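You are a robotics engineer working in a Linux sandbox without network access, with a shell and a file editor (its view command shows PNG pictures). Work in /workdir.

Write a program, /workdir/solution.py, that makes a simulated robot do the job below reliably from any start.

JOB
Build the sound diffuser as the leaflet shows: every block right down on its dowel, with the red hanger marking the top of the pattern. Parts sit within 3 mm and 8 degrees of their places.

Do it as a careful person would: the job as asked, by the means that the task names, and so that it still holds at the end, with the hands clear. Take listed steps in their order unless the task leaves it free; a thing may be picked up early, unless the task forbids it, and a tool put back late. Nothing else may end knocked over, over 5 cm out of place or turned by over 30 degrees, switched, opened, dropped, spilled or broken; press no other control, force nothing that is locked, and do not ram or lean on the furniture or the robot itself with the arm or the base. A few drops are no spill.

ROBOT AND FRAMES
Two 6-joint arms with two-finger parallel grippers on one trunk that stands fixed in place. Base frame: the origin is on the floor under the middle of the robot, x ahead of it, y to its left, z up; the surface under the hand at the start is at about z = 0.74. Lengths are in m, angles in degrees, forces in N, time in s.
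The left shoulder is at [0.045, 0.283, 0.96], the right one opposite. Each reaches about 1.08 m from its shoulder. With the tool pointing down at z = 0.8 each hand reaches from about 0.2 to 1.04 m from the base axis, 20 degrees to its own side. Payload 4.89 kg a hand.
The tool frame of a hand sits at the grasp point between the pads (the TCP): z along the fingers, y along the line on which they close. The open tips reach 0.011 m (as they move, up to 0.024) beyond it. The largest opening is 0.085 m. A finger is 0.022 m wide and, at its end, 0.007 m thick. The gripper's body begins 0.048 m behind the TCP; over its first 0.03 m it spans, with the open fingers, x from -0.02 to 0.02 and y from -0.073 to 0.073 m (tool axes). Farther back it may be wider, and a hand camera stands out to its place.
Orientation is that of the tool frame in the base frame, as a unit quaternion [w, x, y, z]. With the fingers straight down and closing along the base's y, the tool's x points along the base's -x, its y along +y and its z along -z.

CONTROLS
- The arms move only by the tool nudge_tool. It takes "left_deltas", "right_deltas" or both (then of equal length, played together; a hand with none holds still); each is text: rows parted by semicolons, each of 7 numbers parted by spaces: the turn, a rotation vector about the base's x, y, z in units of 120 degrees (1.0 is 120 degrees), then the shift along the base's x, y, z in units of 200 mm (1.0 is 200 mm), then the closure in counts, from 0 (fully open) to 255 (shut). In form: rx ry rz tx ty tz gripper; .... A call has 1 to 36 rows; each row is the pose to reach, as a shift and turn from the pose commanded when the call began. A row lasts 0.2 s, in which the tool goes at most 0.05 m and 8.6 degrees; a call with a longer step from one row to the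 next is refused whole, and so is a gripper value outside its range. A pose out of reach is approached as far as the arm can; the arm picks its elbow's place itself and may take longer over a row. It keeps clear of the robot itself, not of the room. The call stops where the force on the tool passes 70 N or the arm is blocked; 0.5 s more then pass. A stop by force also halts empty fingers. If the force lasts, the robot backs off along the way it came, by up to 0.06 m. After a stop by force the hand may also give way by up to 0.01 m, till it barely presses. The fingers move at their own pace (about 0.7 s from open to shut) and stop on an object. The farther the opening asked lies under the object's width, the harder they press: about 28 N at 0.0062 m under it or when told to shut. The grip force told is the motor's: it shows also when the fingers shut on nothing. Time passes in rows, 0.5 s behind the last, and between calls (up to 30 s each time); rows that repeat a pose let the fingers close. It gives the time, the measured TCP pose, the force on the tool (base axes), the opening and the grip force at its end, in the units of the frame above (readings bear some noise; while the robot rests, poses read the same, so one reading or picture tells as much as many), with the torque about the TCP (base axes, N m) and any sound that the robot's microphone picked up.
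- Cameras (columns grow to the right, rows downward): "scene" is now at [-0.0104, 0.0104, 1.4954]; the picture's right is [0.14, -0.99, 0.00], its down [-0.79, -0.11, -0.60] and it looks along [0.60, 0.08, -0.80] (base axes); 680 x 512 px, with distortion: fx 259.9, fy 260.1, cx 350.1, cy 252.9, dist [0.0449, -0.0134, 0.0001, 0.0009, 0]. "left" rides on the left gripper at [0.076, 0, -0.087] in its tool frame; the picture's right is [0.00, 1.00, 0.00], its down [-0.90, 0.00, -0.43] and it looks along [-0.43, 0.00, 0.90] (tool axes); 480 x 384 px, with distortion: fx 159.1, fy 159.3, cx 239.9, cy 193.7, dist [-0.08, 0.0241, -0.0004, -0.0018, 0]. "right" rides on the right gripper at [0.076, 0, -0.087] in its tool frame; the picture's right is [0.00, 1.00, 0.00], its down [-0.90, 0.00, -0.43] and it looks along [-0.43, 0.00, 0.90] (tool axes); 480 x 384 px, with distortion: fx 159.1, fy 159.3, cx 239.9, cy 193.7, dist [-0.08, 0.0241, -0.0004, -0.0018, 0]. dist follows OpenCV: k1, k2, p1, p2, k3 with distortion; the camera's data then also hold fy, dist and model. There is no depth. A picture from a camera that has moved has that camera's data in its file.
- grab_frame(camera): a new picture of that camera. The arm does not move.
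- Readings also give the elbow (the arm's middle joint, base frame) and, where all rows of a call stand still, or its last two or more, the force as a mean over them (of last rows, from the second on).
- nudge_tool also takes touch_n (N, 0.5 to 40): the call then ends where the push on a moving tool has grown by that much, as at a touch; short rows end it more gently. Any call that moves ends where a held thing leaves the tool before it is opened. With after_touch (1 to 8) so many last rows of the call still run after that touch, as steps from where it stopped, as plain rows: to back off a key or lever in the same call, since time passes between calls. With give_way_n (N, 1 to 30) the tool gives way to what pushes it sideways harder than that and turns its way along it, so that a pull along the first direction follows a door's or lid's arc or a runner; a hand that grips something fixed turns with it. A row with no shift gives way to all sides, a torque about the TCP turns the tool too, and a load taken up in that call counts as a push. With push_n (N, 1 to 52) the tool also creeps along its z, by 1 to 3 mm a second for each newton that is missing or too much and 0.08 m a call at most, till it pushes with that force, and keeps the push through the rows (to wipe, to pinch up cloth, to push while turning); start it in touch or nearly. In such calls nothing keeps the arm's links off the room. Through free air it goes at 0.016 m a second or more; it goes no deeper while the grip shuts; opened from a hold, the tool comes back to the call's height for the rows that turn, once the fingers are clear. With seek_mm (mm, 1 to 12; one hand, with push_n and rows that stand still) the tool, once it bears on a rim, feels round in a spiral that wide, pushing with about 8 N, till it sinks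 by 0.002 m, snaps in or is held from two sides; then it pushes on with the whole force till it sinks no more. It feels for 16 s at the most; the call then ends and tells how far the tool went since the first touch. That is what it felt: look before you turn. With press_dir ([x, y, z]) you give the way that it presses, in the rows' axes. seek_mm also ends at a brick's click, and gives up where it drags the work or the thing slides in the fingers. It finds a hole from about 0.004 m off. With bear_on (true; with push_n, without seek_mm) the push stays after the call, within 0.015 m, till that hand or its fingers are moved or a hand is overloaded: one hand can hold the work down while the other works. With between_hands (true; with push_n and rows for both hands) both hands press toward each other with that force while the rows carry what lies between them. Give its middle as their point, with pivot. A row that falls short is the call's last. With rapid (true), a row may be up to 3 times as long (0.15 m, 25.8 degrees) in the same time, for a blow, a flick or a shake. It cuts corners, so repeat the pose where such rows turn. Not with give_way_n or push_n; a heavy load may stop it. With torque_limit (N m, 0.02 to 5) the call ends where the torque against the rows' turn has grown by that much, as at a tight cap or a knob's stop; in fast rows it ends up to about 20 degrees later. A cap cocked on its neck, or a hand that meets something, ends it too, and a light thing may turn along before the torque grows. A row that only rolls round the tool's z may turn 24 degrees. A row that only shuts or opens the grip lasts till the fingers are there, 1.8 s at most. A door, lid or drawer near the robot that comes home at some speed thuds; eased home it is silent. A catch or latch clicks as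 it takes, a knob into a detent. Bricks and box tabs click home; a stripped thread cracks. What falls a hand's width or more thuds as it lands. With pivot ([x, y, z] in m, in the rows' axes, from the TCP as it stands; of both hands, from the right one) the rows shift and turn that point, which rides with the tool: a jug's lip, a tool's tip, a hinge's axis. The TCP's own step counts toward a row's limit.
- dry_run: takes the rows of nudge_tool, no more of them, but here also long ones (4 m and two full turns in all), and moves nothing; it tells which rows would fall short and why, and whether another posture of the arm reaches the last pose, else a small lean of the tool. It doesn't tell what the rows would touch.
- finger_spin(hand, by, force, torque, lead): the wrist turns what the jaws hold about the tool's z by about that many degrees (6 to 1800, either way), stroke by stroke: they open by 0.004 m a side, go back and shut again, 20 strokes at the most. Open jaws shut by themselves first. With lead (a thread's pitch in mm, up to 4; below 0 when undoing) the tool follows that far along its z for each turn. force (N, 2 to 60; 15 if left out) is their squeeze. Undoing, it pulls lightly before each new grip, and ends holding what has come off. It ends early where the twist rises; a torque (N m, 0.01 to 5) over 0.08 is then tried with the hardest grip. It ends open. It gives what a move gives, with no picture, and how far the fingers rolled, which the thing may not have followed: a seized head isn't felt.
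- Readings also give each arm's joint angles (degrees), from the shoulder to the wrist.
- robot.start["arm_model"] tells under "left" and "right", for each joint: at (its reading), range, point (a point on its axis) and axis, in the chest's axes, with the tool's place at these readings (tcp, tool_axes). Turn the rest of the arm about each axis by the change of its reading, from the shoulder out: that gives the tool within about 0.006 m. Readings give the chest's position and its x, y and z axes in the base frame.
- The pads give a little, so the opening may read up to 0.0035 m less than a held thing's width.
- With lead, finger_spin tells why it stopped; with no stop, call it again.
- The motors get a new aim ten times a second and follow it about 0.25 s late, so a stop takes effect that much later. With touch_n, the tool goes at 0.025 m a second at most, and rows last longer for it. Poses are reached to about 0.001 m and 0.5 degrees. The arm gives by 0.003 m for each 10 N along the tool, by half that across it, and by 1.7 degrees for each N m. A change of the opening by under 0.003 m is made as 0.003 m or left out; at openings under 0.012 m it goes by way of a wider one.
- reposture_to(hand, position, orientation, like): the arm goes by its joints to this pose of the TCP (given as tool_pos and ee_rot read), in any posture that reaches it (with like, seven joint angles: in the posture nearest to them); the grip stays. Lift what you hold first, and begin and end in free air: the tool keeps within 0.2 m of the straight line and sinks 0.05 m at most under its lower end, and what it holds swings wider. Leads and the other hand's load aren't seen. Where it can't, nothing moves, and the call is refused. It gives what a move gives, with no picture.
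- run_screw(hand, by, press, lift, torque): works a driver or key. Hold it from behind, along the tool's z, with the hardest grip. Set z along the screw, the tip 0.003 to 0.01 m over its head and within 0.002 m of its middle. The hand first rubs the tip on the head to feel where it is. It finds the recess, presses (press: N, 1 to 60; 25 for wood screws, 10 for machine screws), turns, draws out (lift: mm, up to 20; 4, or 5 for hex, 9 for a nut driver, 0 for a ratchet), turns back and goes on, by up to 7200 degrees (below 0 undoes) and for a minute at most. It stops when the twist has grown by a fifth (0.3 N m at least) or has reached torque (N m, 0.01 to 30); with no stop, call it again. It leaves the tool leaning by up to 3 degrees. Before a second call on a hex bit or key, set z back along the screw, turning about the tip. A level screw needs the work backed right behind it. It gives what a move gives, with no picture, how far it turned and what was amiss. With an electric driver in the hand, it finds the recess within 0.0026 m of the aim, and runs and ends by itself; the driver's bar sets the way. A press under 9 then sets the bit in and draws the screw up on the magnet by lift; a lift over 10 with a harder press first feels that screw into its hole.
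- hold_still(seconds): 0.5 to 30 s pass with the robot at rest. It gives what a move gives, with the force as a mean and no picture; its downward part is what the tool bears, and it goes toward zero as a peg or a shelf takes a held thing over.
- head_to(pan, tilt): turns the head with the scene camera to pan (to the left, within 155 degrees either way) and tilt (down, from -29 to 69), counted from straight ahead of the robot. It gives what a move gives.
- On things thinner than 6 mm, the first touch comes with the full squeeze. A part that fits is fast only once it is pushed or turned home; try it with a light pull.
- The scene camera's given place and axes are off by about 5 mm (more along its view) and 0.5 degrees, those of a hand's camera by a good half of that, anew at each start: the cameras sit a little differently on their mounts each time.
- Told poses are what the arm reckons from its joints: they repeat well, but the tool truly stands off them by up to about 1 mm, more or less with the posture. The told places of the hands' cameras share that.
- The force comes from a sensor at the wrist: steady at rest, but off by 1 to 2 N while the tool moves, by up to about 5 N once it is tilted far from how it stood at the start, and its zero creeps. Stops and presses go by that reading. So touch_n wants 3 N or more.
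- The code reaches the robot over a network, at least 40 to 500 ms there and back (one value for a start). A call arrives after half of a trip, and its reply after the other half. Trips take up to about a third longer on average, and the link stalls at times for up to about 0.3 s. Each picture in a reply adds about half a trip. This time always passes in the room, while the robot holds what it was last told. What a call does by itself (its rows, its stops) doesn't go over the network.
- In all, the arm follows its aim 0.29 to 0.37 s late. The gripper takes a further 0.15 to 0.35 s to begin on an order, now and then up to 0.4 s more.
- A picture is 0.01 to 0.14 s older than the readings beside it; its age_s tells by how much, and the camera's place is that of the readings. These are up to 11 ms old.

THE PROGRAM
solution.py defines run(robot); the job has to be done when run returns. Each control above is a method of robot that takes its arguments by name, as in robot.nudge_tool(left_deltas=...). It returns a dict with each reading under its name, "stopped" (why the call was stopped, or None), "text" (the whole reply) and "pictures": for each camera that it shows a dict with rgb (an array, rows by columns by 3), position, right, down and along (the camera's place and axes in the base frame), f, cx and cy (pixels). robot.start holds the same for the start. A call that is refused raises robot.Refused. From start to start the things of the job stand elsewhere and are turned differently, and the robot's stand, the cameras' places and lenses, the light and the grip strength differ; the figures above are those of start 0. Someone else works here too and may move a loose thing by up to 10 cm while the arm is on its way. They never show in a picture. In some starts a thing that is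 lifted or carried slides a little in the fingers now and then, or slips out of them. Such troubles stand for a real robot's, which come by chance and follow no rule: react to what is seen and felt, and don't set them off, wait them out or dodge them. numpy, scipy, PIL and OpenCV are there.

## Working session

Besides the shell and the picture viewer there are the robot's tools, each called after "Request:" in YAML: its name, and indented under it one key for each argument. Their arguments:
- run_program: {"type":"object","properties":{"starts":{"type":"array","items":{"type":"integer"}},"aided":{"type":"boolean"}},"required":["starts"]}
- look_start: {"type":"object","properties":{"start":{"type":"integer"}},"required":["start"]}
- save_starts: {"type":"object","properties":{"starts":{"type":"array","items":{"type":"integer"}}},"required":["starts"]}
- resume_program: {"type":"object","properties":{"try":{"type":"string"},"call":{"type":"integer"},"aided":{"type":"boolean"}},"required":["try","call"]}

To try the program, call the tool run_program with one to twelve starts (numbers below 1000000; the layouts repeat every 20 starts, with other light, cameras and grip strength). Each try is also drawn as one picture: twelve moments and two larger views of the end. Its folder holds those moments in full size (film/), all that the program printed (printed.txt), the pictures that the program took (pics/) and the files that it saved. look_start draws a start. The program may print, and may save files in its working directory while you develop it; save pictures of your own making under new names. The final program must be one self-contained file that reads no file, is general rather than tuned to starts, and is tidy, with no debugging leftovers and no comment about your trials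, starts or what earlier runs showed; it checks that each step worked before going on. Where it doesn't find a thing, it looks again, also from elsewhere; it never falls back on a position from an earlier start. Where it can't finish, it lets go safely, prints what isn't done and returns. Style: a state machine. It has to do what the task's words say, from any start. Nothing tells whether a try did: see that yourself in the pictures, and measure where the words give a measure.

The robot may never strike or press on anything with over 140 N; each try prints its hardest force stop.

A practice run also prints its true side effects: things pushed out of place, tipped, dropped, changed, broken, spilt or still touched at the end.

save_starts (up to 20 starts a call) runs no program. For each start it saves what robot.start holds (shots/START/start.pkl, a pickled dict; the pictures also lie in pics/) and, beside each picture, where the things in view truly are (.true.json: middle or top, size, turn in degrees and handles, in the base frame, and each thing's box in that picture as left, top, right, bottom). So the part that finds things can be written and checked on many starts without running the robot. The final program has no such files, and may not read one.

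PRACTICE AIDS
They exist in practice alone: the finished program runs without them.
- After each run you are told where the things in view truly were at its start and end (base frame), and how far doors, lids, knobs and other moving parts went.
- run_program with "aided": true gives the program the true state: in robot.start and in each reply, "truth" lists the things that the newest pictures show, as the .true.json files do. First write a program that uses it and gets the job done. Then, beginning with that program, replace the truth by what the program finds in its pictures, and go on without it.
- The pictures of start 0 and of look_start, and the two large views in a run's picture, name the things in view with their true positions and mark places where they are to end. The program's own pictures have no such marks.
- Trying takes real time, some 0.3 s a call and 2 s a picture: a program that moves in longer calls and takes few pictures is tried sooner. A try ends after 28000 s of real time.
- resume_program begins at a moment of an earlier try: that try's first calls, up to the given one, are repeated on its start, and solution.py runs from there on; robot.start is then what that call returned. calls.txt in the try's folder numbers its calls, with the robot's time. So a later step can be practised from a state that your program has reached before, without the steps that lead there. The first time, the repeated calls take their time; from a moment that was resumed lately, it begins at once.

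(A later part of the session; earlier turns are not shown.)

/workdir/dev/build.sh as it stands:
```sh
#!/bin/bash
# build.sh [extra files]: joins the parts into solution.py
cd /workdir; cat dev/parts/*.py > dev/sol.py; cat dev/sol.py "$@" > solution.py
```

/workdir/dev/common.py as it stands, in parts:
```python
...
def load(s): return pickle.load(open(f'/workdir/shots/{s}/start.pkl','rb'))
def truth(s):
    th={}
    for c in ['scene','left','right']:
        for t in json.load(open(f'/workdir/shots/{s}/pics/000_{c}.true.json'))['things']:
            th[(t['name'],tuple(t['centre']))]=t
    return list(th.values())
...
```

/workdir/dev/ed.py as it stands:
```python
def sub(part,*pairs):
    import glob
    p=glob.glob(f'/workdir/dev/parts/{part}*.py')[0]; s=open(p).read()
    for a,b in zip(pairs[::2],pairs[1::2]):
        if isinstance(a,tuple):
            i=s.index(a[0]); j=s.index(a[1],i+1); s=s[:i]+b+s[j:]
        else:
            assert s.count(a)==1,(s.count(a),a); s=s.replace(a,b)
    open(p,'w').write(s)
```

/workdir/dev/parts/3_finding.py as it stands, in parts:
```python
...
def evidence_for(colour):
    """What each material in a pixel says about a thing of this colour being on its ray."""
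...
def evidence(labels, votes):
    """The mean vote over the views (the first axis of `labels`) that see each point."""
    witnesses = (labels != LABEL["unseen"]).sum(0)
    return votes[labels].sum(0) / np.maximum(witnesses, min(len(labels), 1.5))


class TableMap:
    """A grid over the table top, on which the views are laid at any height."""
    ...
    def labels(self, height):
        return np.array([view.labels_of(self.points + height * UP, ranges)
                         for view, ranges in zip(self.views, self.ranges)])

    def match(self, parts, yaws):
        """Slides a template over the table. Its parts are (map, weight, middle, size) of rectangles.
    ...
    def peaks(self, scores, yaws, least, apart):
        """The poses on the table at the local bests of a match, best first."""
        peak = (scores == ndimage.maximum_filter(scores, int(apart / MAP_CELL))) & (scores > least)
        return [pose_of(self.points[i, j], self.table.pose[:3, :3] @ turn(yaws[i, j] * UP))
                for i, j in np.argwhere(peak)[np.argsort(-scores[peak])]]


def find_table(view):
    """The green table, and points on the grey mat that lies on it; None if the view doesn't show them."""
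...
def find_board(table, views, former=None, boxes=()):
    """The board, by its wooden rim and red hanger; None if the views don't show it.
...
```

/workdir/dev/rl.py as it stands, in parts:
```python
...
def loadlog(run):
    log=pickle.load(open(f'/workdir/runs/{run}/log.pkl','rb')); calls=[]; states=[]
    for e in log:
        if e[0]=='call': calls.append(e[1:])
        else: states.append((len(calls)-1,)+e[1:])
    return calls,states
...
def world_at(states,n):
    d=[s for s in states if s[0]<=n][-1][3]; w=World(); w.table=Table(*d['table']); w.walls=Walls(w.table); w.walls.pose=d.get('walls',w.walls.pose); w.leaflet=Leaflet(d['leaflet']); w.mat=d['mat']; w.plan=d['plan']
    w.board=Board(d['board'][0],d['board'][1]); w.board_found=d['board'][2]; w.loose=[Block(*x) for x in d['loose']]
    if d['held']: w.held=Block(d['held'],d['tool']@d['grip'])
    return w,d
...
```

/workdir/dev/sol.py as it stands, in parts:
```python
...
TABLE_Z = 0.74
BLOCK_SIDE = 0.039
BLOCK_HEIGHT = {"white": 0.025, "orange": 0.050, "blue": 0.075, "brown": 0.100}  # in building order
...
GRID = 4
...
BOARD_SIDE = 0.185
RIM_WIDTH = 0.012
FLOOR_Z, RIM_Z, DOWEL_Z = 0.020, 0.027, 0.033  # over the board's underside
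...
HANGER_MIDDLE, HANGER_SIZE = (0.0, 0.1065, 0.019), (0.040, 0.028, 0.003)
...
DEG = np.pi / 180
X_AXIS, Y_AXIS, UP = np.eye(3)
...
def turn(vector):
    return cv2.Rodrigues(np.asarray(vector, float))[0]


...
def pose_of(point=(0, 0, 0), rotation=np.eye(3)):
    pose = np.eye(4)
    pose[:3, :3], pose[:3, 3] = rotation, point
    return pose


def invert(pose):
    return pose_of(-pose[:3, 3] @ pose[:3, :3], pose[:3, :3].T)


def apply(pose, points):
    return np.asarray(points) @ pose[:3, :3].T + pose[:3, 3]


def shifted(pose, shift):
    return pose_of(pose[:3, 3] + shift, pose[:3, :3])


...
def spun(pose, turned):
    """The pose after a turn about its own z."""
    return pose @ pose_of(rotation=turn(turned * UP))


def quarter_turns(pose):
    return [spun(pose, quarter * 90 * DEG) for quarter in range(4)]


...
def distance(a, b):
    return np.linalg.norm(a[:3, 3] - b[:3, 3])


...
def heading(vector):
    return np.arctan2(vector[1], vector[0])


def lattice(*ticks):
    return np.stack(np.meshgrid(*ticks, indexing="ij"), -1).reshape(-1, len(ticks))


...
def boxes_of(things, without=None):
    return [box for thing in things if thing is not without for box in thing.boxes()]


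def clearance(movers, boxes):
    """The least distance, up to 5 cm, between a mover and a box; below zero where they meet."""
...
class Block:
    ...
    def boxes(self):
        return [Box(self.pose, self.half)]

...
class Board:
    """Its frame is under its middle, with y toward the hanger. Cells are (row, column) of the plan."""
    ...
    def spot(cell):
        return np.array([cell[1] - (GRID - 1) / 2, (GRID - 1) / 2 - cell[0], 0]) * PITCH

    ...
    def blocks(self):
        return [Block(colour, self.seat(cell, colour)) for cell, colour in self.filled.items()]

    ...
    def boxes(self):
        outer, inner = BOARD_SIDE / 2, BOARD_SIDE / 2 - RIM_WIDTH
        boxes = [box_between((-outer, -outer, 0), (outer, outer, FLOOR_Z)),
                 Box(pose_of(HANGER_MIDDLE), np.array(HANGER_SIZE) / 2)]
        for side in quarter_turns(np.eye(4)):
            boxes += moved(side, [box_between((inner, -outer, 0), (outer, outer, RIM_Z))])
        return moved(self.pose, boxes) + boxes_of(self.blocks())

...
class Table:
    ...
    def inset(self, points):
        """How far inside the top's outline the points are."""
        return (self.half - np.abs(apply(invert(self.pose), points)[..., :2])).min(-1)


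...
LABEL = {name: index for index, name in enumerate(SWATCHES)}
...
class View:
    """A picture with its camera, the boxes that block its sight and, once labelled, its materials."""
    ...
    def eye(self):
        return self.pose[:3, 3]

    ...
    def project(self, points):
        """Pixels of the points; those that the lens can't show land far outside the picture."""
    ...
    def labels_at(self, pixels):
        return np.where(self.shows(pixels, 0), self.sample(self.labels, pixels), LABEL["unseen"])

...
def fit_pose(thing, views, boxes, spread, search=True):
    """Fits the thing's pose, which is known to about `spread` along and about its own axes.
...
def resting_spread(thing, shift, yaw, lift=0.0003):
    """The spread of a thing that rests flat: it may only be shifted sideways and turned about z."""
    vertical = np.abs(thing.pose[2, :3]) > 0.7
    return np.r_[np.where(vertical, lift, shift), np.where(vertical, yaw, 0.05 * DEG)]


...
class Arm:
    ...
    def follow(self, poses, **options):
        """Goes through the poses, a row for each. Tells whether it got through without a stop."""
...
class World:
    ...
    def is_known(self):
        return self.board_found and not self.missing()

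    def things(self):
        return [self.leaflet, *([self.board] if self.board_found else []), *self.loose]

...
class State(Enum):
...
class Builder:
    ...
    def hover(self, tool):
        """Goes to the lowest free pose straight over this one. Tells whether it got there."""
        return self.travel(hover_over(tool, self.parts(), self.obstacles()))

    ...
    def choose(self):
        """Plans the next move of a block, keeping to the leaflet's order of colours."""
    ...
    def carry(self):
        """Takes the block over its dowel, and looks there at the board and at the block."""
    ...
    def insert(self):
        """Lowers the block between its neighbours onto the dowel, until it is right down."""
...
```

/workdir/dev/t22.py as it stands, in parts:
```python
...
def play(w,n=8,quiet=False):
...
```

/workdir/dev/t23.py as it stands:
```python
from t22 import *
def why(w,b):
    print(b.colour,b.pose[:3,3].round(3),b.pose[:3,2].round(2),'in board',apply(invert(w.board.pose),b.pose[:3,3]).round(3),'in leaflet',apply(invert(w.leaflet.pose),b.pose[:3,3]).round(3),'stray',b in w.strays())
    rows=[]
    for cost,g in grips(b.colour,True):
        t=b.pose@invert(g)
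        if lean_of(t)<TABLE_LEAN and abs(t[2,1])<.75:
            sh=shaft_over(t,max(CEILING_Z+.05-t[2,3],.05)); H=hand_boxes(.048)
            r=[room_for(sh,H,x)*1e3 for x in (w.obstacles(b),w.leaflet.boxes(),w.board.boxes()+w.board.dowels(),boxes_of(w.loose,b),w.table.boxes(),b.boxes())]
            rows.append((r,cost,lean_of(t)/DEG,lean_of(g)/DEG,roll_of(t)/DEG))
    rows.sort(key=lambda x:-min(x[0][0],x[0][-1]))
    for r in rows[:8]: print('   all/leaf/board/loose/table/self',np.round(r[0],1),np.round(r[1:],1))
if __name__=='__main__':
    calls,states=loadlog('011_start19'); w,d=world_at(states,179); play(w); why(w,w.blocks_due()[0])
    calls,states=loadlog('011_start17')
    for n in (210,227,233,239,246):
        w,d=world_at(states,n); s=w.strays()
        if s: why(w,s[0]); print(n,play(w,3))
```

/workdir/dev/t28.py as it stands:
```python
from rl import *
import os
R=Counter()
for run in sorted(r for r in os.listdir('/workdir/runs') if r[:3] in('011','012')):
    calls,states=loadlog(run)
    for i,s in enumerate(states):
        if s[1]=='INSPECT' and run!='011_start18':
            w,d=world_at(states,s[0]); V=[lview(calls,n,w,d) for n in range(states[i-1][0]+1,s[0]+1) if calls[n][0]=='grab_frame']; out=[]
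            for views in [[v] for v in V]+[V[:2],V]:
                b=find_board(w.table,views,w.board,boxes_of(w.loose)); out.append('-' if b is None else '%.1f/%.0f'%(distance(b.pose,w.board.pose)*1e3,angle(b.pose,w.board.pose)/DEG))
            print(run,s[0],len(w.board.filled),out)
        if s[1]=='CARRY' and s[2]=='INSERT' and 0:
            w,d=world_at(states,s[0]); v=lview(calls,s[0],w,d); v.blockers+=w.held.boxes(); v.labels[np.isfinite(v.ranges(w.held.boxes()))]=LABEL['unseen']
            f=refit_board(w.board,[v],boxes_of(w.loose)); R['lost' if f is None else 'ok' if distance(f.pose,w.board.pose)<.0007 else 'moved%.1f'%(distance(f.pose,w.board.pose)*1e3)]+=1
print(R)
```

View /workdir/pics/a.png

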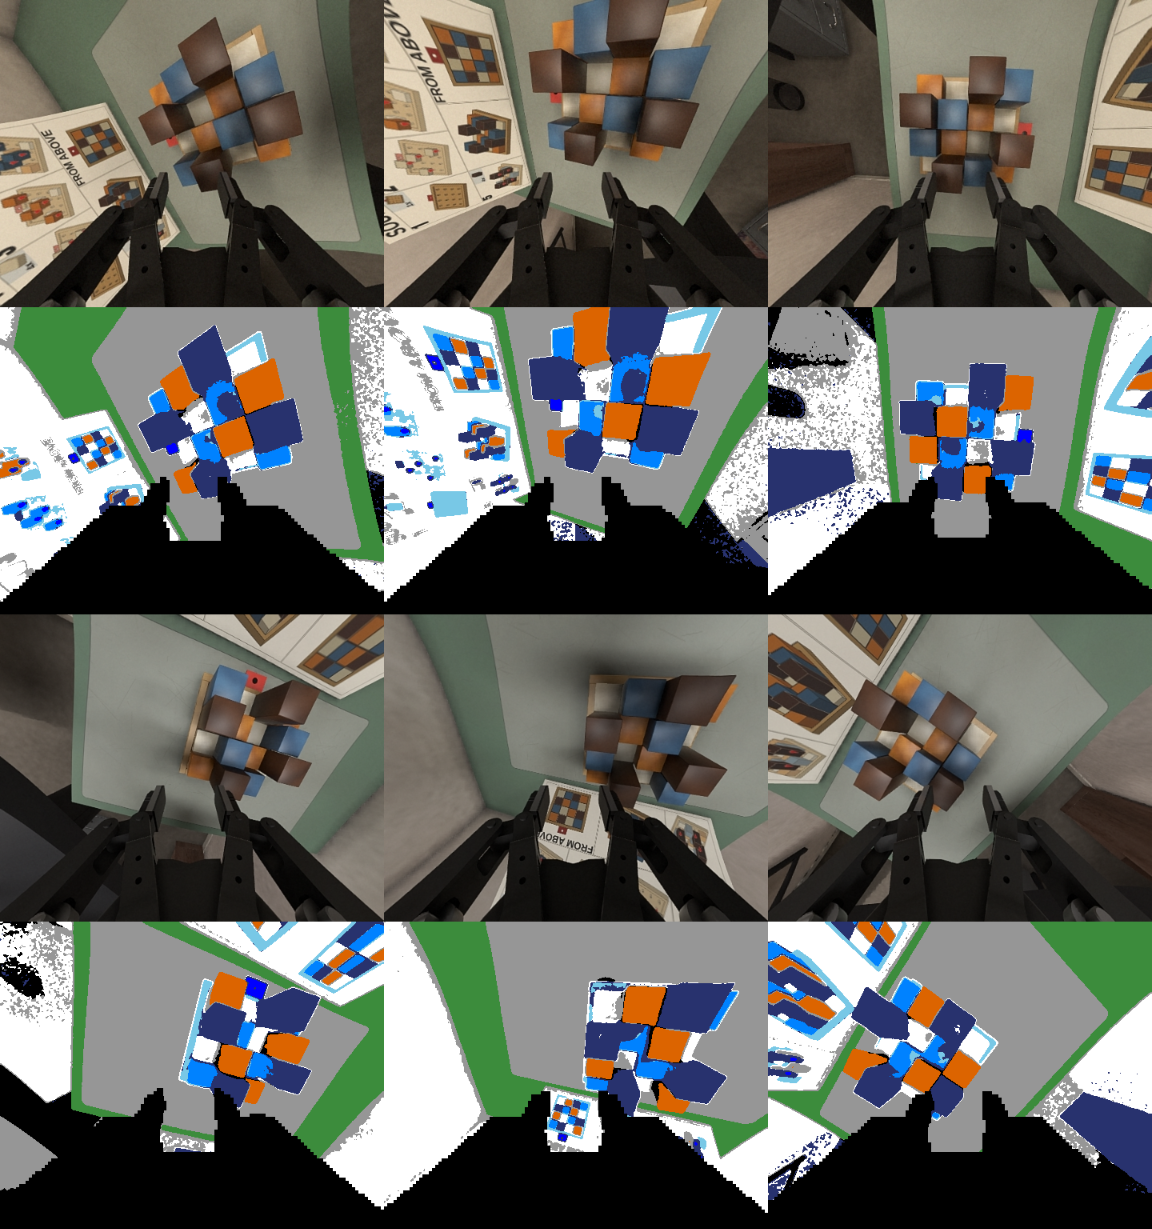

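```bash
cd /workdir/dev; python - <<'E'
from ed import sub
sub('3',('def find_board','def refit_board'),'''def find_board(table, views, former=None, boxes=()):
    """The board, by its wooden rim, its red hanger and its blocks; None if the views don't show it."""
    grid, filled = TableMap(table, views, boxes), former.filled if former else {}
    wood = evidence(grid.labels(RIM_Z), evidence_for("wood"))
    around = np.isin(grid.labels(0), (LABEL["mat"], LABEL["green"])).mean(0)
    tops = {colour: evidence(grid.labels(FLOOR_Z + BLOCK_HEIGHT[colour]), evidence_for(colour))
            for colour in set(filled.values())}
    parts = [(tops[colour], 1 / GRID ** 2, Board.spot(cell)[:2], (BLOCK_SIDE, BLOCK_SIDE))
             for cell, colour in filled.items()]
    for axis, sign in itertools.product(np.eye(2), (-1, 1)):
        size = RIM_WIDTH * axis + BOARD_SIDE * (1 - axis)
        parts += [(wood, 0.25, sign * axis * (BOARD_SIDE - RIM_WIDTH) / 2, size),
                  (wood, -0.1, sign * axis * (BOARD_SIDE / 2 + RIM_WIDTH), size),
                  (around, 0.05, sign * axis * (BOARD_SIDE / 2 + 2 * RIM_WIDTH), size)]
    yaw = heading((invert(table.pose) @ former.pose)[:, 0]) if former else 0
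    hanger = lattice(*[np.linspace(-0.4, 0.4, 5)] * 2, [0]) * HANGER_SIZE + HANGER_MIDDLE
    for pose in grid.peaks(*grid.match(parts, yaw + np.arange(-45, 45, 3) * DEG), 0.35, 0.1)[:3]:
        sides = quarter_turns(pose)
        red = [np.mean([view.labels_at(view.project(apply(side, hanger))) == LABEL["red"] for view in views])
               for side in sides]
        if max(red) > 0.06 and sorted(red)[-2] < 0.3 * max(red):
            pose = sides[int(np.argmax(red))]
        elif len(filled) < GRID:
            continue
        board = Board(pose, filled)
        support, _ = fit_pose(board, views, [*boxes, *boxes_of(board.blocks())],
                              resting_spread(board, 0.003, 1.5 * DEG))
        if support > 0.6 or not former:
            return board
    return None


''')
sub('6','find_board(world.table, views, world.board, boxes_of(world.loose))','find_board(world.table, views, world.board, boxes_of(world.things()))',
'''        self.failed_inserts += 1
        return State.CARRY
''','''        self.failed_inserts += 1
        if self.failed_inserts == 2:
            self.world.board_found = False
        return State.CARRY
''',
'''        anchor = world.board.pose[:3, 3] if clue is None else clue
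''','''        anchor = world.board.pose[:3, 3] if clue is None else clue
        clue = clue if world.board_found else anchor
''')
E
./build.sh dev/rec.py; sed -i 's/w.board,boxes_of(w.loose))/w.board,boxes_of([w.leaflet,*w.loose]))/' t28.py; python t28.py; python - <<'E'
from t3 import *
for s in range(20):
    v=View(load(s)['pictures']['scene']); tb,mat=find_table(v); b=find_board(tb,[v]); th=truth(s)[0]
    print(s,None if b is None else ((b.pose[:2,3]-(np.array(th['centre'])-turn(th['yaw']*DEG*UP)@[0,.014,0])[:2])*1e3).round(), round(heading(b.pose[:,0])/DEG-th['yaw'],1),end=' | ')
E
```

```text
011_start15 53 0 ['0.7/0', '0.3/0', '0.2/0', '0.1/0', '0.0/0']
011_start15 100 1 ['0.3/0', '0.5/0', '0.4/0', '0.1/0', '0.1/0']
011_start16 70 2 ['0.4/0', '0.1/0', '0.3/0', '0.1/0', '0.0/0']
011_start16 90 2 ['0.1/0', '0.3/0', '0.1/0', '0.2/0', '0.0/0']
011_start17 95 3 ['0.1/0', '0.7/0', '0.5/0', '0.1/0', '0.0/0']
011_start17 144 4 ['0.3/0', '1.0/0', '0.4/0', '0.1/0', '0.1/0']
011_start19 94 2 ['0.4/0', '0.5/0', '0.1/0', '0.1/0', '0.0/0']
011_start8 55 1 ['0.9/0', '0.9/0', '0.8/0', '0.8/0', '0.2/0']
011_start8 94 1 ['0.3/0', '0.6/0', '0.3/0', '0.1/0', '0.1/0']
011_start8 129 1 ['0.7/0', '1.0/0', '0.6/0', '0.4/0', '0.1/0']
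012_start23 241 16 ['0.4/0', '0.5/0', '1.1/0', '0.4/0', '0.3/0']
012_start24 202 12 ['0.3/0', '0.3/0', '0.4/0', '0.2/0', '0.0/0']
012_start24 260 16 ['0.6/0', '0.5/0', '0.3/0', '0.3/0', '0.2/0']
012_start26 249 16 ['0.2/0', '0.3/0', '0.3/0', '0.1/0', '0.0/0']
012_start27 251 16 ['1.0/0', '0.3/0', '0.5/0', '0.2/0', '0.2/0']
012_start29 242 16 ['0.1/0', '0.2/0', '0.3/0', '0.1/0', '0.0/0']
Counter()
0 [-16.   3.] -0.8 | 1 [-5. -9.] -0.3 | 2 [-13.  -3.] -0.3 | 3 [ -9. -18.] -0.5 | 4 [-1. -4.] 0.3 | 5 [-10.  -8.] -0.3 | 6 [-12.   9.] 0.5 | 7 [-15.  -2.] -0.4 | 8 [-11. -11.] -0.9 | 9 [-12. -13.] 0.0 | 10 [-17.  -5.] 0.2 | 11 [-11. -10.] -0.5 | 12 [-8. -2.] -0.5 | 13 [  1. -11.] -0.2 | 14 [-18.   3.] -0.4 | 15 [-7. -2.] -0.0 | 16 [-11.  -0.] 0.4 | 17 [-15. -19.] -0.0 | 18 [-10.  14.] -0.3 | 19 [-12.  14.] -0.2 | 
```

```bash
cd /workdir/dev; cat > t30.py <<'E'
# planner fuzz: one block lies somewhere on the table
from t22 import *
from t23 import why
rng=np.random.default_rng(int(sys.argv[1])); R=Counter(); T=[]
L={r:loadlog('012_start%d'%r) for r in (23,24,26,27,28,29)}
for k in range(int(sys.argv[2])):
    r=rng.choice(list(L)); calls,states=L[r]; S=[s for s in states if s[1]=='CHOOSE' and s[2]=='APPROACH' and s[3]['cell']]; s=S[rng.integers(len(S))]
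    w,d=world_at(states,s[0]); w.held=None; b=min(w.loose,key=lambda b:distance(b.pose,d['job'][1])); p0=b.pose[:3,3].copy()
    while True:
        f=rng.uniform(0,1)**2; p=p0*(1-f)+f*w.board.pose[:3,3]+rng.normal(0,.04,3); post=rng.choice([0,90,90,90,180])
        b.pose=pose_of([*p[:2],TABLE_Z+(BLOCK_SIDE if post==90 else BLOCK_HEIGHT[b.colour])/2],turn(rng.uniform(0,7)*UP)@turn(post*DEG*X_AXIS))
        if w.table.inset(p)>.03 and clearance(b.boxes(),boxes_of([w.walls,*w.things()],b))>0: break
    p1=b.pose.copy(); ok,out,t=play(w,14); R[ok]+=1; T.append(t); n=sum(o!='seat' for o in out); R['moves%d'%n]+=1
    if not ok or n>3: print(ok,r,s[0],b.colour,post,p1[:2,3].round(3),round(heading(p1[:,2])/DEG),out,flush=True)
    if not ok: pickle.dump(w,open(f'/tmp/f_{sys.argv[1]}_{k}.pkl','wb')); print('   saved',k)
print(R,np.percentile(T,[50,90,100]))
E
export OMP_NUM_THREADS=1 OPENBLAS_NUM_THREADS=1; (timeout 550 python t30.py 1 80 > /tmp/f1.txt 2>&1 &  timeout 550 python t30.py 2 80 > /tmp/f2.txt 2>&1; wait); cat /tmp/f1.txt /tmp/f2.txt | cut -c1-420
```

```text
True 24 97 orange 90 [0.511 0.059] 54 ['or^[ 0.44 -0.04] l52/52', 'seat', 'br^[ 0.48 -0.09] l0/0', 'br^[ 0.55 -0.16] l0/0', 'bl^[0.37 0.03] l0/0', 'or^[0.46 0.08] l38/52', 'seat']
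True 26 50 white 180 [ 0.726 -0.381] 150 ['seat', 'or^[ 0.67 -0.24] l0/0', 'or^[ 0.84 -0.29] l0/0', 'wh-[ 0.72 -0.33] l60/30', 'wh^[ 0.72 -0.33] l45/45', 'seat']
Counter({True: 80, 'moves2': 42, 'moves1': 23, 'moves0': 8, 'moves3': 5, 'moves5': 1, 'moves4': 1}) [ 1.29038239  2.17281265 11.20915341]
True 26 50 white 180 [ 0.711 -0.288] -174 ['seat', 'or^[ 0.74 -0.14] l0/0', 'bl^[ 0.86 -0.28] l0/0', 'wh-[ 0.67 -0.29] l45/45', 'wh^[ 0.67 -0.29] l45/45', 'seat']
True 27 122 orange 90 [0.617 0.073] -120 ['br^[0.42 0.03] l0/0', 'br^[ 0.76 -0.19] l0/0', 'bl^[0.47 0.1 ] l0/0', 'or-[0.55 0.07] l0/0', 'or^[ 0.82 -0.31] l38/52', 'seat']
True 23 45 white 180 [ 0.917 -0.122] -85 ['seat', 'bl^[ 0.78 -0.23] l0/0', 'bl^[ 0.84 -0.34] l0/0', 'wh-[ 0.63 -0.1 ] l45/45', 'wh^[ 0.57 -0.08] l38/52', 'seat']
Counter({True: 80, 'moves2': 40, 'moves1': 20, 'moves0': 13, 'moves3': 4, 'moves4': 2, 'moves5': 1}) [1.21083057 2.14483535 5.49121857]
```

```bash
cd /workdir/dev; cat > drops.py <<'E'


def _hook(b):
    """Practice only: lets the block fall now and then, and spoils the board's pose, to exercise the recovery."""
    rng = np.random.default_rng(int(b.arm.pose[0, 3] * 1e4)); insert, carry, choose = b.insert, b.carry, b.choose; n = Counter()
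    def fall(goal):
        if b.hover(goal):
            n[b.world.held.colour] += 1
            b.arm.loaded = False; b.arm.asked_gap = 0.05
            way = np.r_[rng.normal(0, 0.008, 2), 0.004] * (rng.random() < 0.6)
            b.arm.follow([shifted(b.arm.pose, way * k) for k in range(1, 6)])
            raise Slipped
        return State.CARRY
    def g():
        if n[b.world.held.colour] < 1 and rng.random() < 0.22:
            return fall(shifted(b.arm.pose, np.r_[rng.normal(0, 0.035, 2), rng.uniform(-0.01, 0.02)]))
        return insert()
    def h():
        if b.job.cell and b.world.is_known() and n[b.world.held.colour] < 2 and rng.random() < 0.12:
            way = (b.world.board.pose - b.arm.pose)[:3, 3] * (1, 1, 0) * rng.uniform(0, 0.6)
            return fall(shifted(b.arm.pose, way + rng.uniform(0.02, 0.07) * UP))
        return carry()
    def k():
        if b.world.is_known() and n['board'] < 1 and rng.random() < 0.03:
            n['board'] += 1; a = rng.uniform(0, 7)
            b.world.board.pose = spun(shifted(b.world.board.pose, rng.uniform(0.01, 0.05) * np.array([np.cos(a), np.sin(a), 0])), rng.normal(0, 0.1))
        return choose()
    b.insert, b.carry, b.choose = g, h, k
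E
./build.sh dev/rec.py dev/drops.py
```

```text
(no output)
```

Request:
run_program:
  starts: [30,31,32,33,34,35,48]
  aided: true

```text
start 30: the program ran to its end; ended at 1301 s after 552 calls; force stops 0; side effects: df orange0 on the floor; picture: runs/013_start30/film.png
truly, at the start (base frame, m): diffuser board middle [0.627, 0.027, 0.756], turned -43.0 degrees; diffuser block middle [0.37, -0.038, 0.752], turned -83.0 degrees; diffuser block middle [0.689, -0.303, 0.752], turned -157.0 degrees; diffuser block middle [0.602, -0.19, 0.752], turned 123.0 degrees; diffuser block middle [0.322, 0.034, 0.752], turned -12.0 degrees; diffuser block middle [0.566, -0.269, 0.765], turned 52.0 degrees; diffuser block middle [0.348, 0.107, 0.765], turned -42.0 degrees; diffuser block middle [0.752, -0.16, 0.765], turned 66.0 degrees; diffuser block middle [0.424, 0.161, 0.765], turned -41.0 degrees; diffuser block middle [0.521, -0.114, 0.777], turned 98.0 degrees; diffuser block middle [0.707, -0.086, 0.777], turned 46.0 degrees; diffuser block middle [0.78, -0.29, 0.777], turned -52.0 degrees; diffuser block middle [0.462, 0.209, 0.777], turned -53.0 degrees; diffuser block middle [0.433, 0.042, 0.79], turned -77.0 degrees; diffuser block middle [0.491, 0.107, 0.79], turned -23.0 degrees; diffuser block middle [0.785, -0.061, 0.79], turned -59.0 degrees
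truly, at the end (base frame, m): diffuser board middle [0.644, 0.05, 0.756], turned -40.0 degrees; diffuser block middle [0.641, -0.046, 0.772], turned -40.0 degrees; diffuser block middle [0.663, 0.042, 0.772], turned 140.0 degrees; diffuser block middle [0.659, 0.098, 0.772], turned 139.0 degrees; diffuser block middle [0.576, 0.063, 0.772], turned -38.0 degrees; diffuser block middle [0.44, -0.371, 0.025], turned -19.0 degrees; diffuser block middle [0.719, 0.046, 0.785], turned -40.0 degrees; diffuser block middle [0.637, 0.011, 0.785], turned 140.0 degrees; diffuser block middle [0.633, 0.068, 0.785], turned -40.0 degrees; diffuser block middle [0.628, 0.124, 0.797], turned 139.0 degrees; diffuser block middle [0.694, 0.016, 0.797], turned 50.0 degrees; diffuser block middle [0.607, 0.037, 0.797], turned -41.0 degrees; diffuser block middle [0.611, -0.019, 0.797], turned -41.0 degrees; diffuser block middle [0.668, -0.015, 0.81], turned -130.0 degrees; diffuser block middle [0.581, 0.007, 0.81], turned -40.0 degrees; diffuser block middle [0.689, 0.072, 0.81], turned -40.0 degrees
Not done: no block is right down on the dowels (row, column) [(3, 0)]. [] real 1763s calls 553

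start 31: the program ran to its end; ended at 236 s after 94 calls; force stops 0; side effects: none; picture: runs/013_start31/film.png
truly, at the start (base frame, m): diffuser board middle [0.601, -0.009, 0.756], turned -135.0 degrees; diffuser block middle [0.397, -0.024, 0.752], turned -51.0 degrees; diffuser block middle [0.706, -0.273, 0.752], turned 141.0 degrees; diffuser block middle [0.76, -0.196, 0.752], turned 131.0 degrees; diffuser block middle [0.351, 0.044, 0.752], turned 75.0 degrees; diffuser block middle [0.617, -0.225, 0.765], turned -104.0 degrees; diffuser block middle [0.385, 0.136, 0.765], turned 48.0 degrees; diffuser block middle [0.784, -0.303, 0.765], turned 179.0 degrees; diffuser block middle [0.463, 0.224, 0.765], turned -63.0 degrees; diffuser block middle [0.447, 0.078, 0.777], turned -93.0 degrees; diffuser block middle [0.785, -0.106, 0.777], turned -37.0 degrees; diffuser block middle [0.841, -0.2, 0.777], turned 42.0 degrees; diffuser block middle [0.537, 0.278, 0.777], turned -32.0 degrees; diffuser block middle [0.526, 0.14, 0.79], turned 135.0 degrees; diffuser block middle [0.66, 0.145, 0.79], turned -141.0 degrees; diffuser block middle [0.826, -0.06, 0.79], turned 44.0 degrees
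truly, at the end (base frame, m): diffuser board middle [0.601, -0.009, 0.756], turned -135.0 degrees; diffuser block middle [0.591, -0.027, 0.772], turned -46.0 degrees; diffuser block middle [0.389, -0.048, 0.752], turned -83.0 degrees; diffuser block middle [0.62, 0.058, 0.772], turned 135.0 degrees; diffuser block middle [0.647, -0.027, 0.772], turned 45.0 degrees; diffuser block middle [0.617, -0.225, 0.765], turned -104.0 degrees; diffuser block middle [0.385, 0.136, 0.765], turned 48.0 degrees; diffuser block middle [0.784, -0.303, 0.765], turned 179.0 degrees; diffuser block middle [0.463, 0.224, 0.765], turned -63.0 degrees; diffuser block middle [0.447, 0.078, 0.777], turned -93.0 degrees; diffuser block middle [0.785, -0.106, 0.777], turned -37.0 degrees; diffuser block middle [0.841, -0.2, 0.777], turned 42.0 degrees; diffuser block middle [0.537, 0.278, 0.777], turned -32.0 degrees; diffuser block middle [0.526, 0.14, 0.79], turned 135.0 degrees; diffuser block middle [0.66, 0.145, 0.79], turned -141.0 degrees; diffuser block middle [0.826, -0.06, 0.79], turned 44.0 degrees
Not done: no block is right down on the dowels (row, column) [(0, 0), (0, 2), (0, 3), (1, 0), (1, 1), (1, 3), (2, 1), (2, 2), (2, 3), (3, 0), (3, 1), (3, 2), (3, 3)]. [' r\n  File "solution.py", line 1871, in set_down\n    self.count("set a block down", 60)\n    ~~~~~~~~~~^^^^^^^^^^^^^^^^^^^^^^^^\n  File "solution.py", line 1563, in count\n    raise Stuck(f"could not {what}")\n<run_path>.Stuck: could not set a block down\n'] real 342s calls 95

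start 32: the program ran to its end; ended at 936 s after 400 calls; force stops 0; side effects: none; picture: runs/013_start32/film.png
truly, at the start (base frame, m): diffuser board middle [0.587, 0.022, 0.756], turned -43.0 degrees; diffuser block middle [0.369, 0.05, 0.752], turned -67.0 degrees; diffuser block middle [0.602, -0.178, 0.752], turned -2.0 degrees; diffuser block middle [0.477, -0.144, 0.752], turned -85.0 degrees; diffuser block middle [0.265, 0.053, 0.752], turned 121.0 degrees; diffuser block middle [0.559, -0.237, 0.765], turned -24.0 degrees; diffuser block middle [0.357, 0.138, 0.765], turned 63.0 degrees; diffuser block middle [0.701, -0.184, 0.765], turned 126.0 degrees; diffuser block middle [0.438, 0.157, 0.765], turned -18.0 degrees; diffuser block middle [0.429, -0.061, 0.777], turned 151.0 degrees; diffuser block middle [0.687, -0.085, 0.777], turned -29.0 degrees; diffuser block middle [0.792, -0.227, 0.777], turned 99.0 degrees; diffuser block middle [0.499, 0.315, 0.777], turned -18.0 degrees; diffuser block middle [0.481, 0.11, 0.79], turned -45.0 degrees; diffuser block middle [0.537, 0.233, 0.79], turned -124.0 degrees; diffuser block middle [0.779, -0.038, 0.79], turned -14.0 degrees
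truly, at the end (base frame, m): diffuser board middle [0.587, 0.022, 0.756], turned -43.0 degrees; diffuser block middle [0.605, 0.013, 0.772], turned -44.0 degrees; diffuser block middle [0.52, 0.038, 0.772], turned 46.0 degrees; diffuser block middle [0.58, -0.073, 0.772], turned 136.0 degrees; diffuser block middle [0.603, 0.069, 0.772], turned 136.0 degrees; diffuser block middle [0.492, 0.01, 0.785], turned -44.0 degrees; diffuser block middle [0.662, 0.015, 0.785], turned 47.0 degrees; diffuser block middle [0.576, 0.04, 0.785], turned 136.0 degrees; diffuser block middle [0.578, -0.016, 0.785], turned -43.0 degrees; diffuser block middle [0.549, 0.011, 0.797], turned 136.0 degrees; diffuser block middle [0.55, -0.045, 0.797], turned -44.0 degrees; diffuser block middle [0.574, 0.097, 0.797], turned 136.0 degrees; diffuser block middle [0.634, -0.014, 0.797], turned -43.0 degrees; diffuser block middle [0.633, 0.042, 0.81], turned -44.0 degrees; diffuser block middle [0.547, 0.068, 0.81], turned -134.0 degrees; diffuser block middle [0.521, -0.018, 0.81], turned -44.0 degrees
Done: all blocks are on their dowels. [] real 1322s calls 401

start 33: the program ran to its end; ended at 954 s after 374 calls; force stops 0; side effects: none; picture: runs/013_start33/film.png
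truly, at the start (base frame, m): diffuser board middle [0.63, 0.064, 0.756], turned -44.0 degrees; diffuser block middle [0.445, -0.006, 0.752], turned -167.0 degrees; diffuser block middle [0.696, -0.255, 0.752], turned 20.0 degrees; diffuser block middle [0.531, -0.072, 0.752], turned -75.0 degrees; diffuser block middle [0.36, 0.073, 0.752], turned -17.0 degrees; diffuser block middle [0.589, -0.146, 0.765], turned -69.0 degrees; diffuser block middle [0.365, 0.203, 0.765], turned 148.0 degrees; diffuser block middle [0.805, -0.15, 0.765], turned 38.0 degrees; diffuser block middle [0.453, 0.273, 0.765], turned 157.0 degrees; diffuser block middle [0.446, 0.106, 0.777], turned -68.0 degrees; diffuser block middle [0.753, -0.093, 0.777], turned 39.0 degrees; diffuser block middle [0.902, -0.097, 0.777], turned 96.0 degrees; diffuser block middle [0.547, 0.293, 0.777], turned 24.0 degrees; diffuser block middle [0.551, 0.191, 0.79], turned 116.0 degrees; diffuser block middle [0.601, 0.243, 0.79], turned -137.0 degrees; diffuser block middle [0.793, -0.033, 0.79], turned -147.0 degrees
truly, at the end (base frame, m): diffuser board middle [0.631, 0.064, 0.756], turned -44.0 degrees; diffuser block middle [0.65, 0.055, 0.772], turned -134.0 degrees; diffuser block middle [0.648, 0.111, 0.772], turned 47.0 degrees; diffuser block middle [0.623, -0.031, 0.772], turned -45.0 degrees; diffuser block middle [0.564, 0.081, 0.772], turned -44.0 degrees; diffuser block middle [0.536, 0.053, 0.785], turned -44.0 degrees; diffuser block middle [0.62, 0.082, 0.785], turned 136.0 degrees; diffuser block middle [0.622, 0.026, 0.785], turned 47.0 degrees; diffuser block middle [0.706, 0.056, 0.785], turned 136.0 degrees; diffuser block middle [0.619, 0.139, 0.797], turned -43.0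 degrees; diffuser block middle [0.678, 0.027, 0.797], turned 46.0 degrees; diffuser block middle [0.594, -0.003, 0.797], turned 135.0 degrees; diffuser block middle [0.593, 0.054, 0.797], turned 46.0 degrees; diffuser block middle [0.651, -0.002, 0.81], turned 136.0 degrees; diffuser block middle [0.677, 0.084, 0.81], turned -134.0 degrees; diffuser block middle [0.591, 0.11, 0.81], turned -134.0 degrees
Done: all blocks are on their dowels. [] real 1255s calls 375

start 34: the program ran to its end; ended at 735 s after 365 calls; force stops 0; side effects: none; picture: runs/013_start34/film.png
truly, at the start (base frame, m): diffuser board middle [0.607, -0.057, 0.756], turned -48.0 degrees; diffuser block middle [0.397, -0.06, 0.752], turned 54.0 degrees; diffuser block middle [0.783, -0.398, 0.752], turned -161.0 degrees; diffuser block middle [0.659, -0.27, 0.752], turned -130.0 degrees; diffuser block middle [0.363, 0.019, 0.752], turned -90.0 degrees; diffuser block middle [0.577, -0.252, 0.765], turned -53.0 degrees; diffuser block middle [0.393, 0.088, 0.765], turned 145.0 degrees; diffuser block middle [0.675, -0.189, 0.765], turned -46.0 degrees; diffuser block middle [0.507, 0.179, 0.765], turned -55.0 degrees; diffuser block middle [0.443, -0.007, 0.777], turned -178.0 degrees; diffuser block middle [0.75, -0.14, 0.777], turned 166.0 degrees; diffuser block middle [0.818, -0.325, 0.777], turned -67.0 degrees; diffuser block middle [0.585, 0.264, 0.777], turned -37.0 degrees; diffuser block middle [0.481, 0.074, 0.79], turned 45.0 degrees; diffuser block middle [0.553, 0.113, 0.79], turned -158.0 degrees; diffuser block middle [0.793, -0.075, 0.79], turned -83.0 degrees
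truly, at the end (base frame, m): diffuser board middle [0.605, -0.054, 0.756], turned -49.0 degrees; diffuser block middle [0.626, -0.009, 0.772], turned 41.0 degrees; diffuser block middle [0.622, -0.066, 0.772], turned -139.0 degrees; diffuser block middle [0.588, -0.148, 0.772], turned -139.0 degrees; diffuser block middle [0.54, -0.031, 0.772], turned -138.0 degrees; diffuser block middle [0.679, -0.069, 0.785], turned -49.0 degrees; diffuser block middle [0.596, -0.035, 0.785], turned 131.0 degrees; diffuser block middle [0.51, -0.057, 0.785], turned -139.0 degrees; diffuser block middle [0.593, -0.092, 0.785], turned -49.0 degrees; diffuser block middle [0.566, -0.061, 0.797], turned 131.0 degrees; diffuser block middle [0.562, -0.118, 0.797], turned 131.0 degrees; diffuser block middle [0.649, -0.095, 0.797], turned -51.0 degrees; diffuser block middle [0.6, 0.021, 0.797], turned -49.0 degrees; diffuser block middle [0.652, -0.039, 0.81], turned 41.0 degrees; diffuser block middle [0.619, -0.122, 0.81], turned -139.0 degrees; diffuser block middle [0.57, -0.005, 0.81], turned -49.0 degrees
Done: all blocks are on their dowels. [] real 1092s calls 366

start 35: the program ran to its end; ended at 1037 s after 478 calls; force stops 1, the hardest at 70 N; side effects: df blue2 on the floor; picture: runs/013_start35/film.png
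truly, at the start (base frame, m): diffuser board middle [0.576, 0.04, 0.756], turned -45.0 degrees; diffuser block middle [0.493, -0.113, 0.752], turned 31.0 degrees; diffuser block middle [0.756, -0.258, 0.752], turned -20.0 degrees; diffuser block middle [0.639, -0.2, 0.752], turned 121.0 degrees; diffuser block middle [0.27, 0.049, 0.752], turned -168.0 degrees; diffuser block middle [0.487, -0.199, 0.765], turned -156.0 degrees; diffuser block middle [0.299, 0.116, 0.765], turned -130.0 degrees; diffuser block middle [0.829, -0.238, 0.765], turned -39.0 degrees; diffuser block middle [0.395, 0.179, 0.765], turned 98.0 degrees; diffuser block middle [0.363, 0.084, 0.777], turned -108.0 degrees; diffuser block middle [0.679, -0.078, 0.777], turned 102.0 degrees; diffuser block middle [0.779, -0.137, 0.777], turned 137.0 degrees; diffuser block middle [0.49, 0.225, 0.777], turned 84.0 degrees; diffuser block middle [0.461, 0.142, 0.79], turned 137.0 degrees; diffuser block middle [0.53, 0.176, 0.79], turned -44.0 degrees; diffuser block middle [0.767, 0.008, 0.79], turned -176.0 degrees
truly, at the end (base frame, m): diffuser board middle [0.572, 0.037, 0.756], turned -46.0 degrees; diffuser block middle [0.592, 0.083, 0.772], turned 44.0 degrees; diffuser block middle [0.59, 0.027, 0.772], turned 44.0 degrees; diffuser block middle [0.506, 0.057, 0.772], turned 134.0 degrees; diffuser block middle [0.561, -0.058, 0.772], turned 134.0 degrees; diffuser block middle [0.647, 0.026, 0.785], turned -136.0 degrees; diffuser block middle [0.561, -0.001, 0.785], turned -136.0 degrees; diffuser block middle [0.477, 0.029, 0.785], turned 134.0 degrees; diffuser block middle [0.563, 0.055, 0.785], turned 44.0 degrees; diffuser block middle [0.618, -0.002, 0.797], turned -136.0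 degrees; diffuser block middle [0.564, 0.112, 0.797], turned 134.0 degrees; diffuser block middle [0.291, -0.175, 0.019], turned 147.0 degrees; diffuser block middle [0.534, 0.028, 0.797], turned 44.0 degrees; diffuser block middle [0.535, 0.084, 0.81], turned 134.0 degrees; diffuser block middle [0.505, 0.0, 0.81], turned 44.0 degrees; diffuser block middle [0.589, -0.03, 0.81], turned -136.0 degrees
Not done: no block is right down on the dowels (row, column) [(3, 2)]. [] real 1506s calls 479

start 48: the program ran to its end; ended at 1110 s after 505 calls; force stops 0; side effects: none; picture: runs/013_start48/film.png
truly, at the start (base frame, m): diffuser board middle [0.644, 0.017, 0.756], turned -45.0 degrees; diffuser block middle [0.477, -0.063, 0.752], turned 6.0 degrees; diffuser block middle [0.727, -0.305, 0.752], turned -51.0 degrees; diffuser block middle [0.557, -0.115, 0.752], turned 111.0 degrees; diffuser block middle [0.368, 0.06, 0.752], turned 98.0 degrees; diffuser block middle [0.686, -0.247, 0.765], turned 163.0 degrees; diffuser block middle [0.396, 0.155, 0.765], turned 160.0 degrees; diffuser block middle [0.815, -0.146, 0.765], turned -71.0 degrees; diffuser block middle [0.52, 0.265, 0.765], turned 115.0 degrees; diffuser block middle [0.476, 0.087, 0.777], turned -151.0 degrees; diffuser block middle [0.763, -0.09, 0.777], turned 179.0 degrees; diffuser block middle [0.964, -0.148, 0.777], turned -15.0 degrees; diffuser block middle [0.6, 0.317, 0.777], turned 77.0 degrees; diffuser block middle [0.541, 0.125, 0.79], turned -72.0 degrees; diffuser block middle [0.602, 0.188, 0.79], turned -56.0 degrees; diffuser block middle [0.837, -0.067, 0.79], turned 64.0 degrees
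truly, at the end (base frame, m): diffuser board middle [0.638, 0.022, 0.756], turned -47.0 degrees; diffuser block middle [0.656, 0.011, 0.772], turned 42.0 degrees; diffuser block middle [0.624, -0.072, 0.772], turned 133.0 degrees; diffuser block middle [0.657, 0.068, 0.772], turned 132.0 degrees; diffuser block middle [0.572, 0.043, 0.772], turned 42.0 degrees; diffuser block middle [0.712, 0.009, 0.785], turned -137.0 degrees; diffuser block middle [0.542, 0.016, 0.785], turned 133.0 degrees; diffuser block middle [0.626, -0.016, 0.785], turned -47.0 degrees; diffuser block middle [0.629, 0.041, 0.785], turned 132.0 degrees; diffuser block middle [0.597, -0.043, 0.797], turned -137.0 degrees; diffuser block middle [0.631, 0.098, 0.797], turned -137.0 degrees; diffuser block middle [0.599, 0.014, 0.797], turned 43.0 degrees; diffuser block middle [0.683, -0.018, 0.797], turned 43.0 degrees; diffuser block middle [0.601, 0.071, 0.81], turned 132.0 degrees; diffuser block middle [0.654, -0.045, 0.81], turned 133.0 degrees; diffuser block middle [0.685, 0.039, 0.81], turned 43.0 degrees
Done: all blocks are on their dowels. [] real 1612s calls 506
```

```bash
cd /workdir; ls; ls dev dev/parts; wc -l dev/parts/*; ls tries 2>/dev/null | tail -20; cat dev/build.sh; cat dev/story.py
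```

```text
dev
pics
runs
shots
solution.py
start0
dev:
build.sh
coll.py
colstat.py
common.py
drops.py
e1.py
e2.py
e3.py
e4.py
e5.py
ed.py
fit0.py
lib0.py
logs.py
odd.py
parts
protos.py
rec.py
rl.py
show.py
sol.py
story.py
t1.py
t10.py
t11.py
t12.py
t13.py
t14.py
t15.py
t16.py
t17.py
t18.py
t19.py
t2.py
t20.py
t21.py
t22.py
t23.py
t24.py
t25.py
t26.py
t27.py
t28.py
t29.py
t3.py
t30.py
t4.py
t5.py
t6.py
t7.py
t8.py
t9.py
tm.py
v.py

dev/parts:
1_geometry.py
2_vision.py
3_finding.py
4_arm.py
5_planning.py
6_machine.py
  355 dev/parts/1_geometry.py
  306 dev/parts/2_vision.py
  345 dev/parts/3_finding.py
  198 dev/parts/4_arm.py
  293 dev/parts/5_planning.py
  451 dev/parts/6_machine.py
 1948 total
#!/bin/bash
# build.sh [extra files]: joins the parts into solution.py
cd /workdir; cat dev/parts/*.py > dev/sol.py; cat dev/sol.py "$@" > solution.py
# compact story of a run: jobs, with the block's posture before and after
import sys,pickle,numpy as np
np.set_printoptions(suppress=True,linewidth=200)
log=pickle.load(open(f'/workdir/runs/{sys.argv[1]}/log.pkl','rb')); a=int(sys.argv[2]) if len(sys.argv)>2 else 0; b=int(sys.argv[3]) if len(sys.argv)>3 else 10**9
n=-1; pend=[]; line=''; prev=[]; truth=[]
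def desc(c,p):
    t=min(truth,key=lambda t:np.linalg.norm(t['centre']-p[:3,3])) if truth else None
    return '%s(%.3f %.3f %.3f z%.2f%s)'%(c[:2],*p[:3,3],p[2,2],' e%.0f t%s'%(np.linalg.norm(t['centre']-p[:3,3])*1e3,t.get('tilt')) if t else '')
for e in log:
    if e[0]=='call':
        n+=1; _,name,kw,r=e
        if r.get('truth') and r['pictures']: truth=r['truth']
        if name=='grab_frame': pend.append('P')
        elif name=='nudge_tool': pend.append(('S' if 'seek_mm' in kw else 'T' if 'touch_n' in kw else '')+('!' if r['stopped'] else ''))
    else:
        _,s,nx,d=e; p=''.join(pend); pend=[]
        if s=='CHOOSE':
            if a<=n<=b and line: print(line)
            line='%d '%n
            if nx=='APPROACH':
                c,pose,g,gap=d['job']; t=pose@np.linalg.inv(g); line+=desc(c,pose)+'>%s l%.0f '%(d['cell'] or 'T',np.degrees(np.arccos(np.clip(-t[2,2],-1,1))))
        else:
            line+={'APPROACH':'A','GRASP':'G','CARRY':'C','INSERT':'I','RELEASE':'R','SET_DOWN':'D','RECOVER':'DROP'}.get(s,s)+(':'+p if p not in('P','TP','') else '')+' '
            if s=='SURVEY' and n>30: line+=' '.join(desc(c,q) for c,q in d['loose'] if not any(np.allclose(q,o) for o in prev))+' '
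        prev=[q for c,q in d['loose']]
print(line)
```

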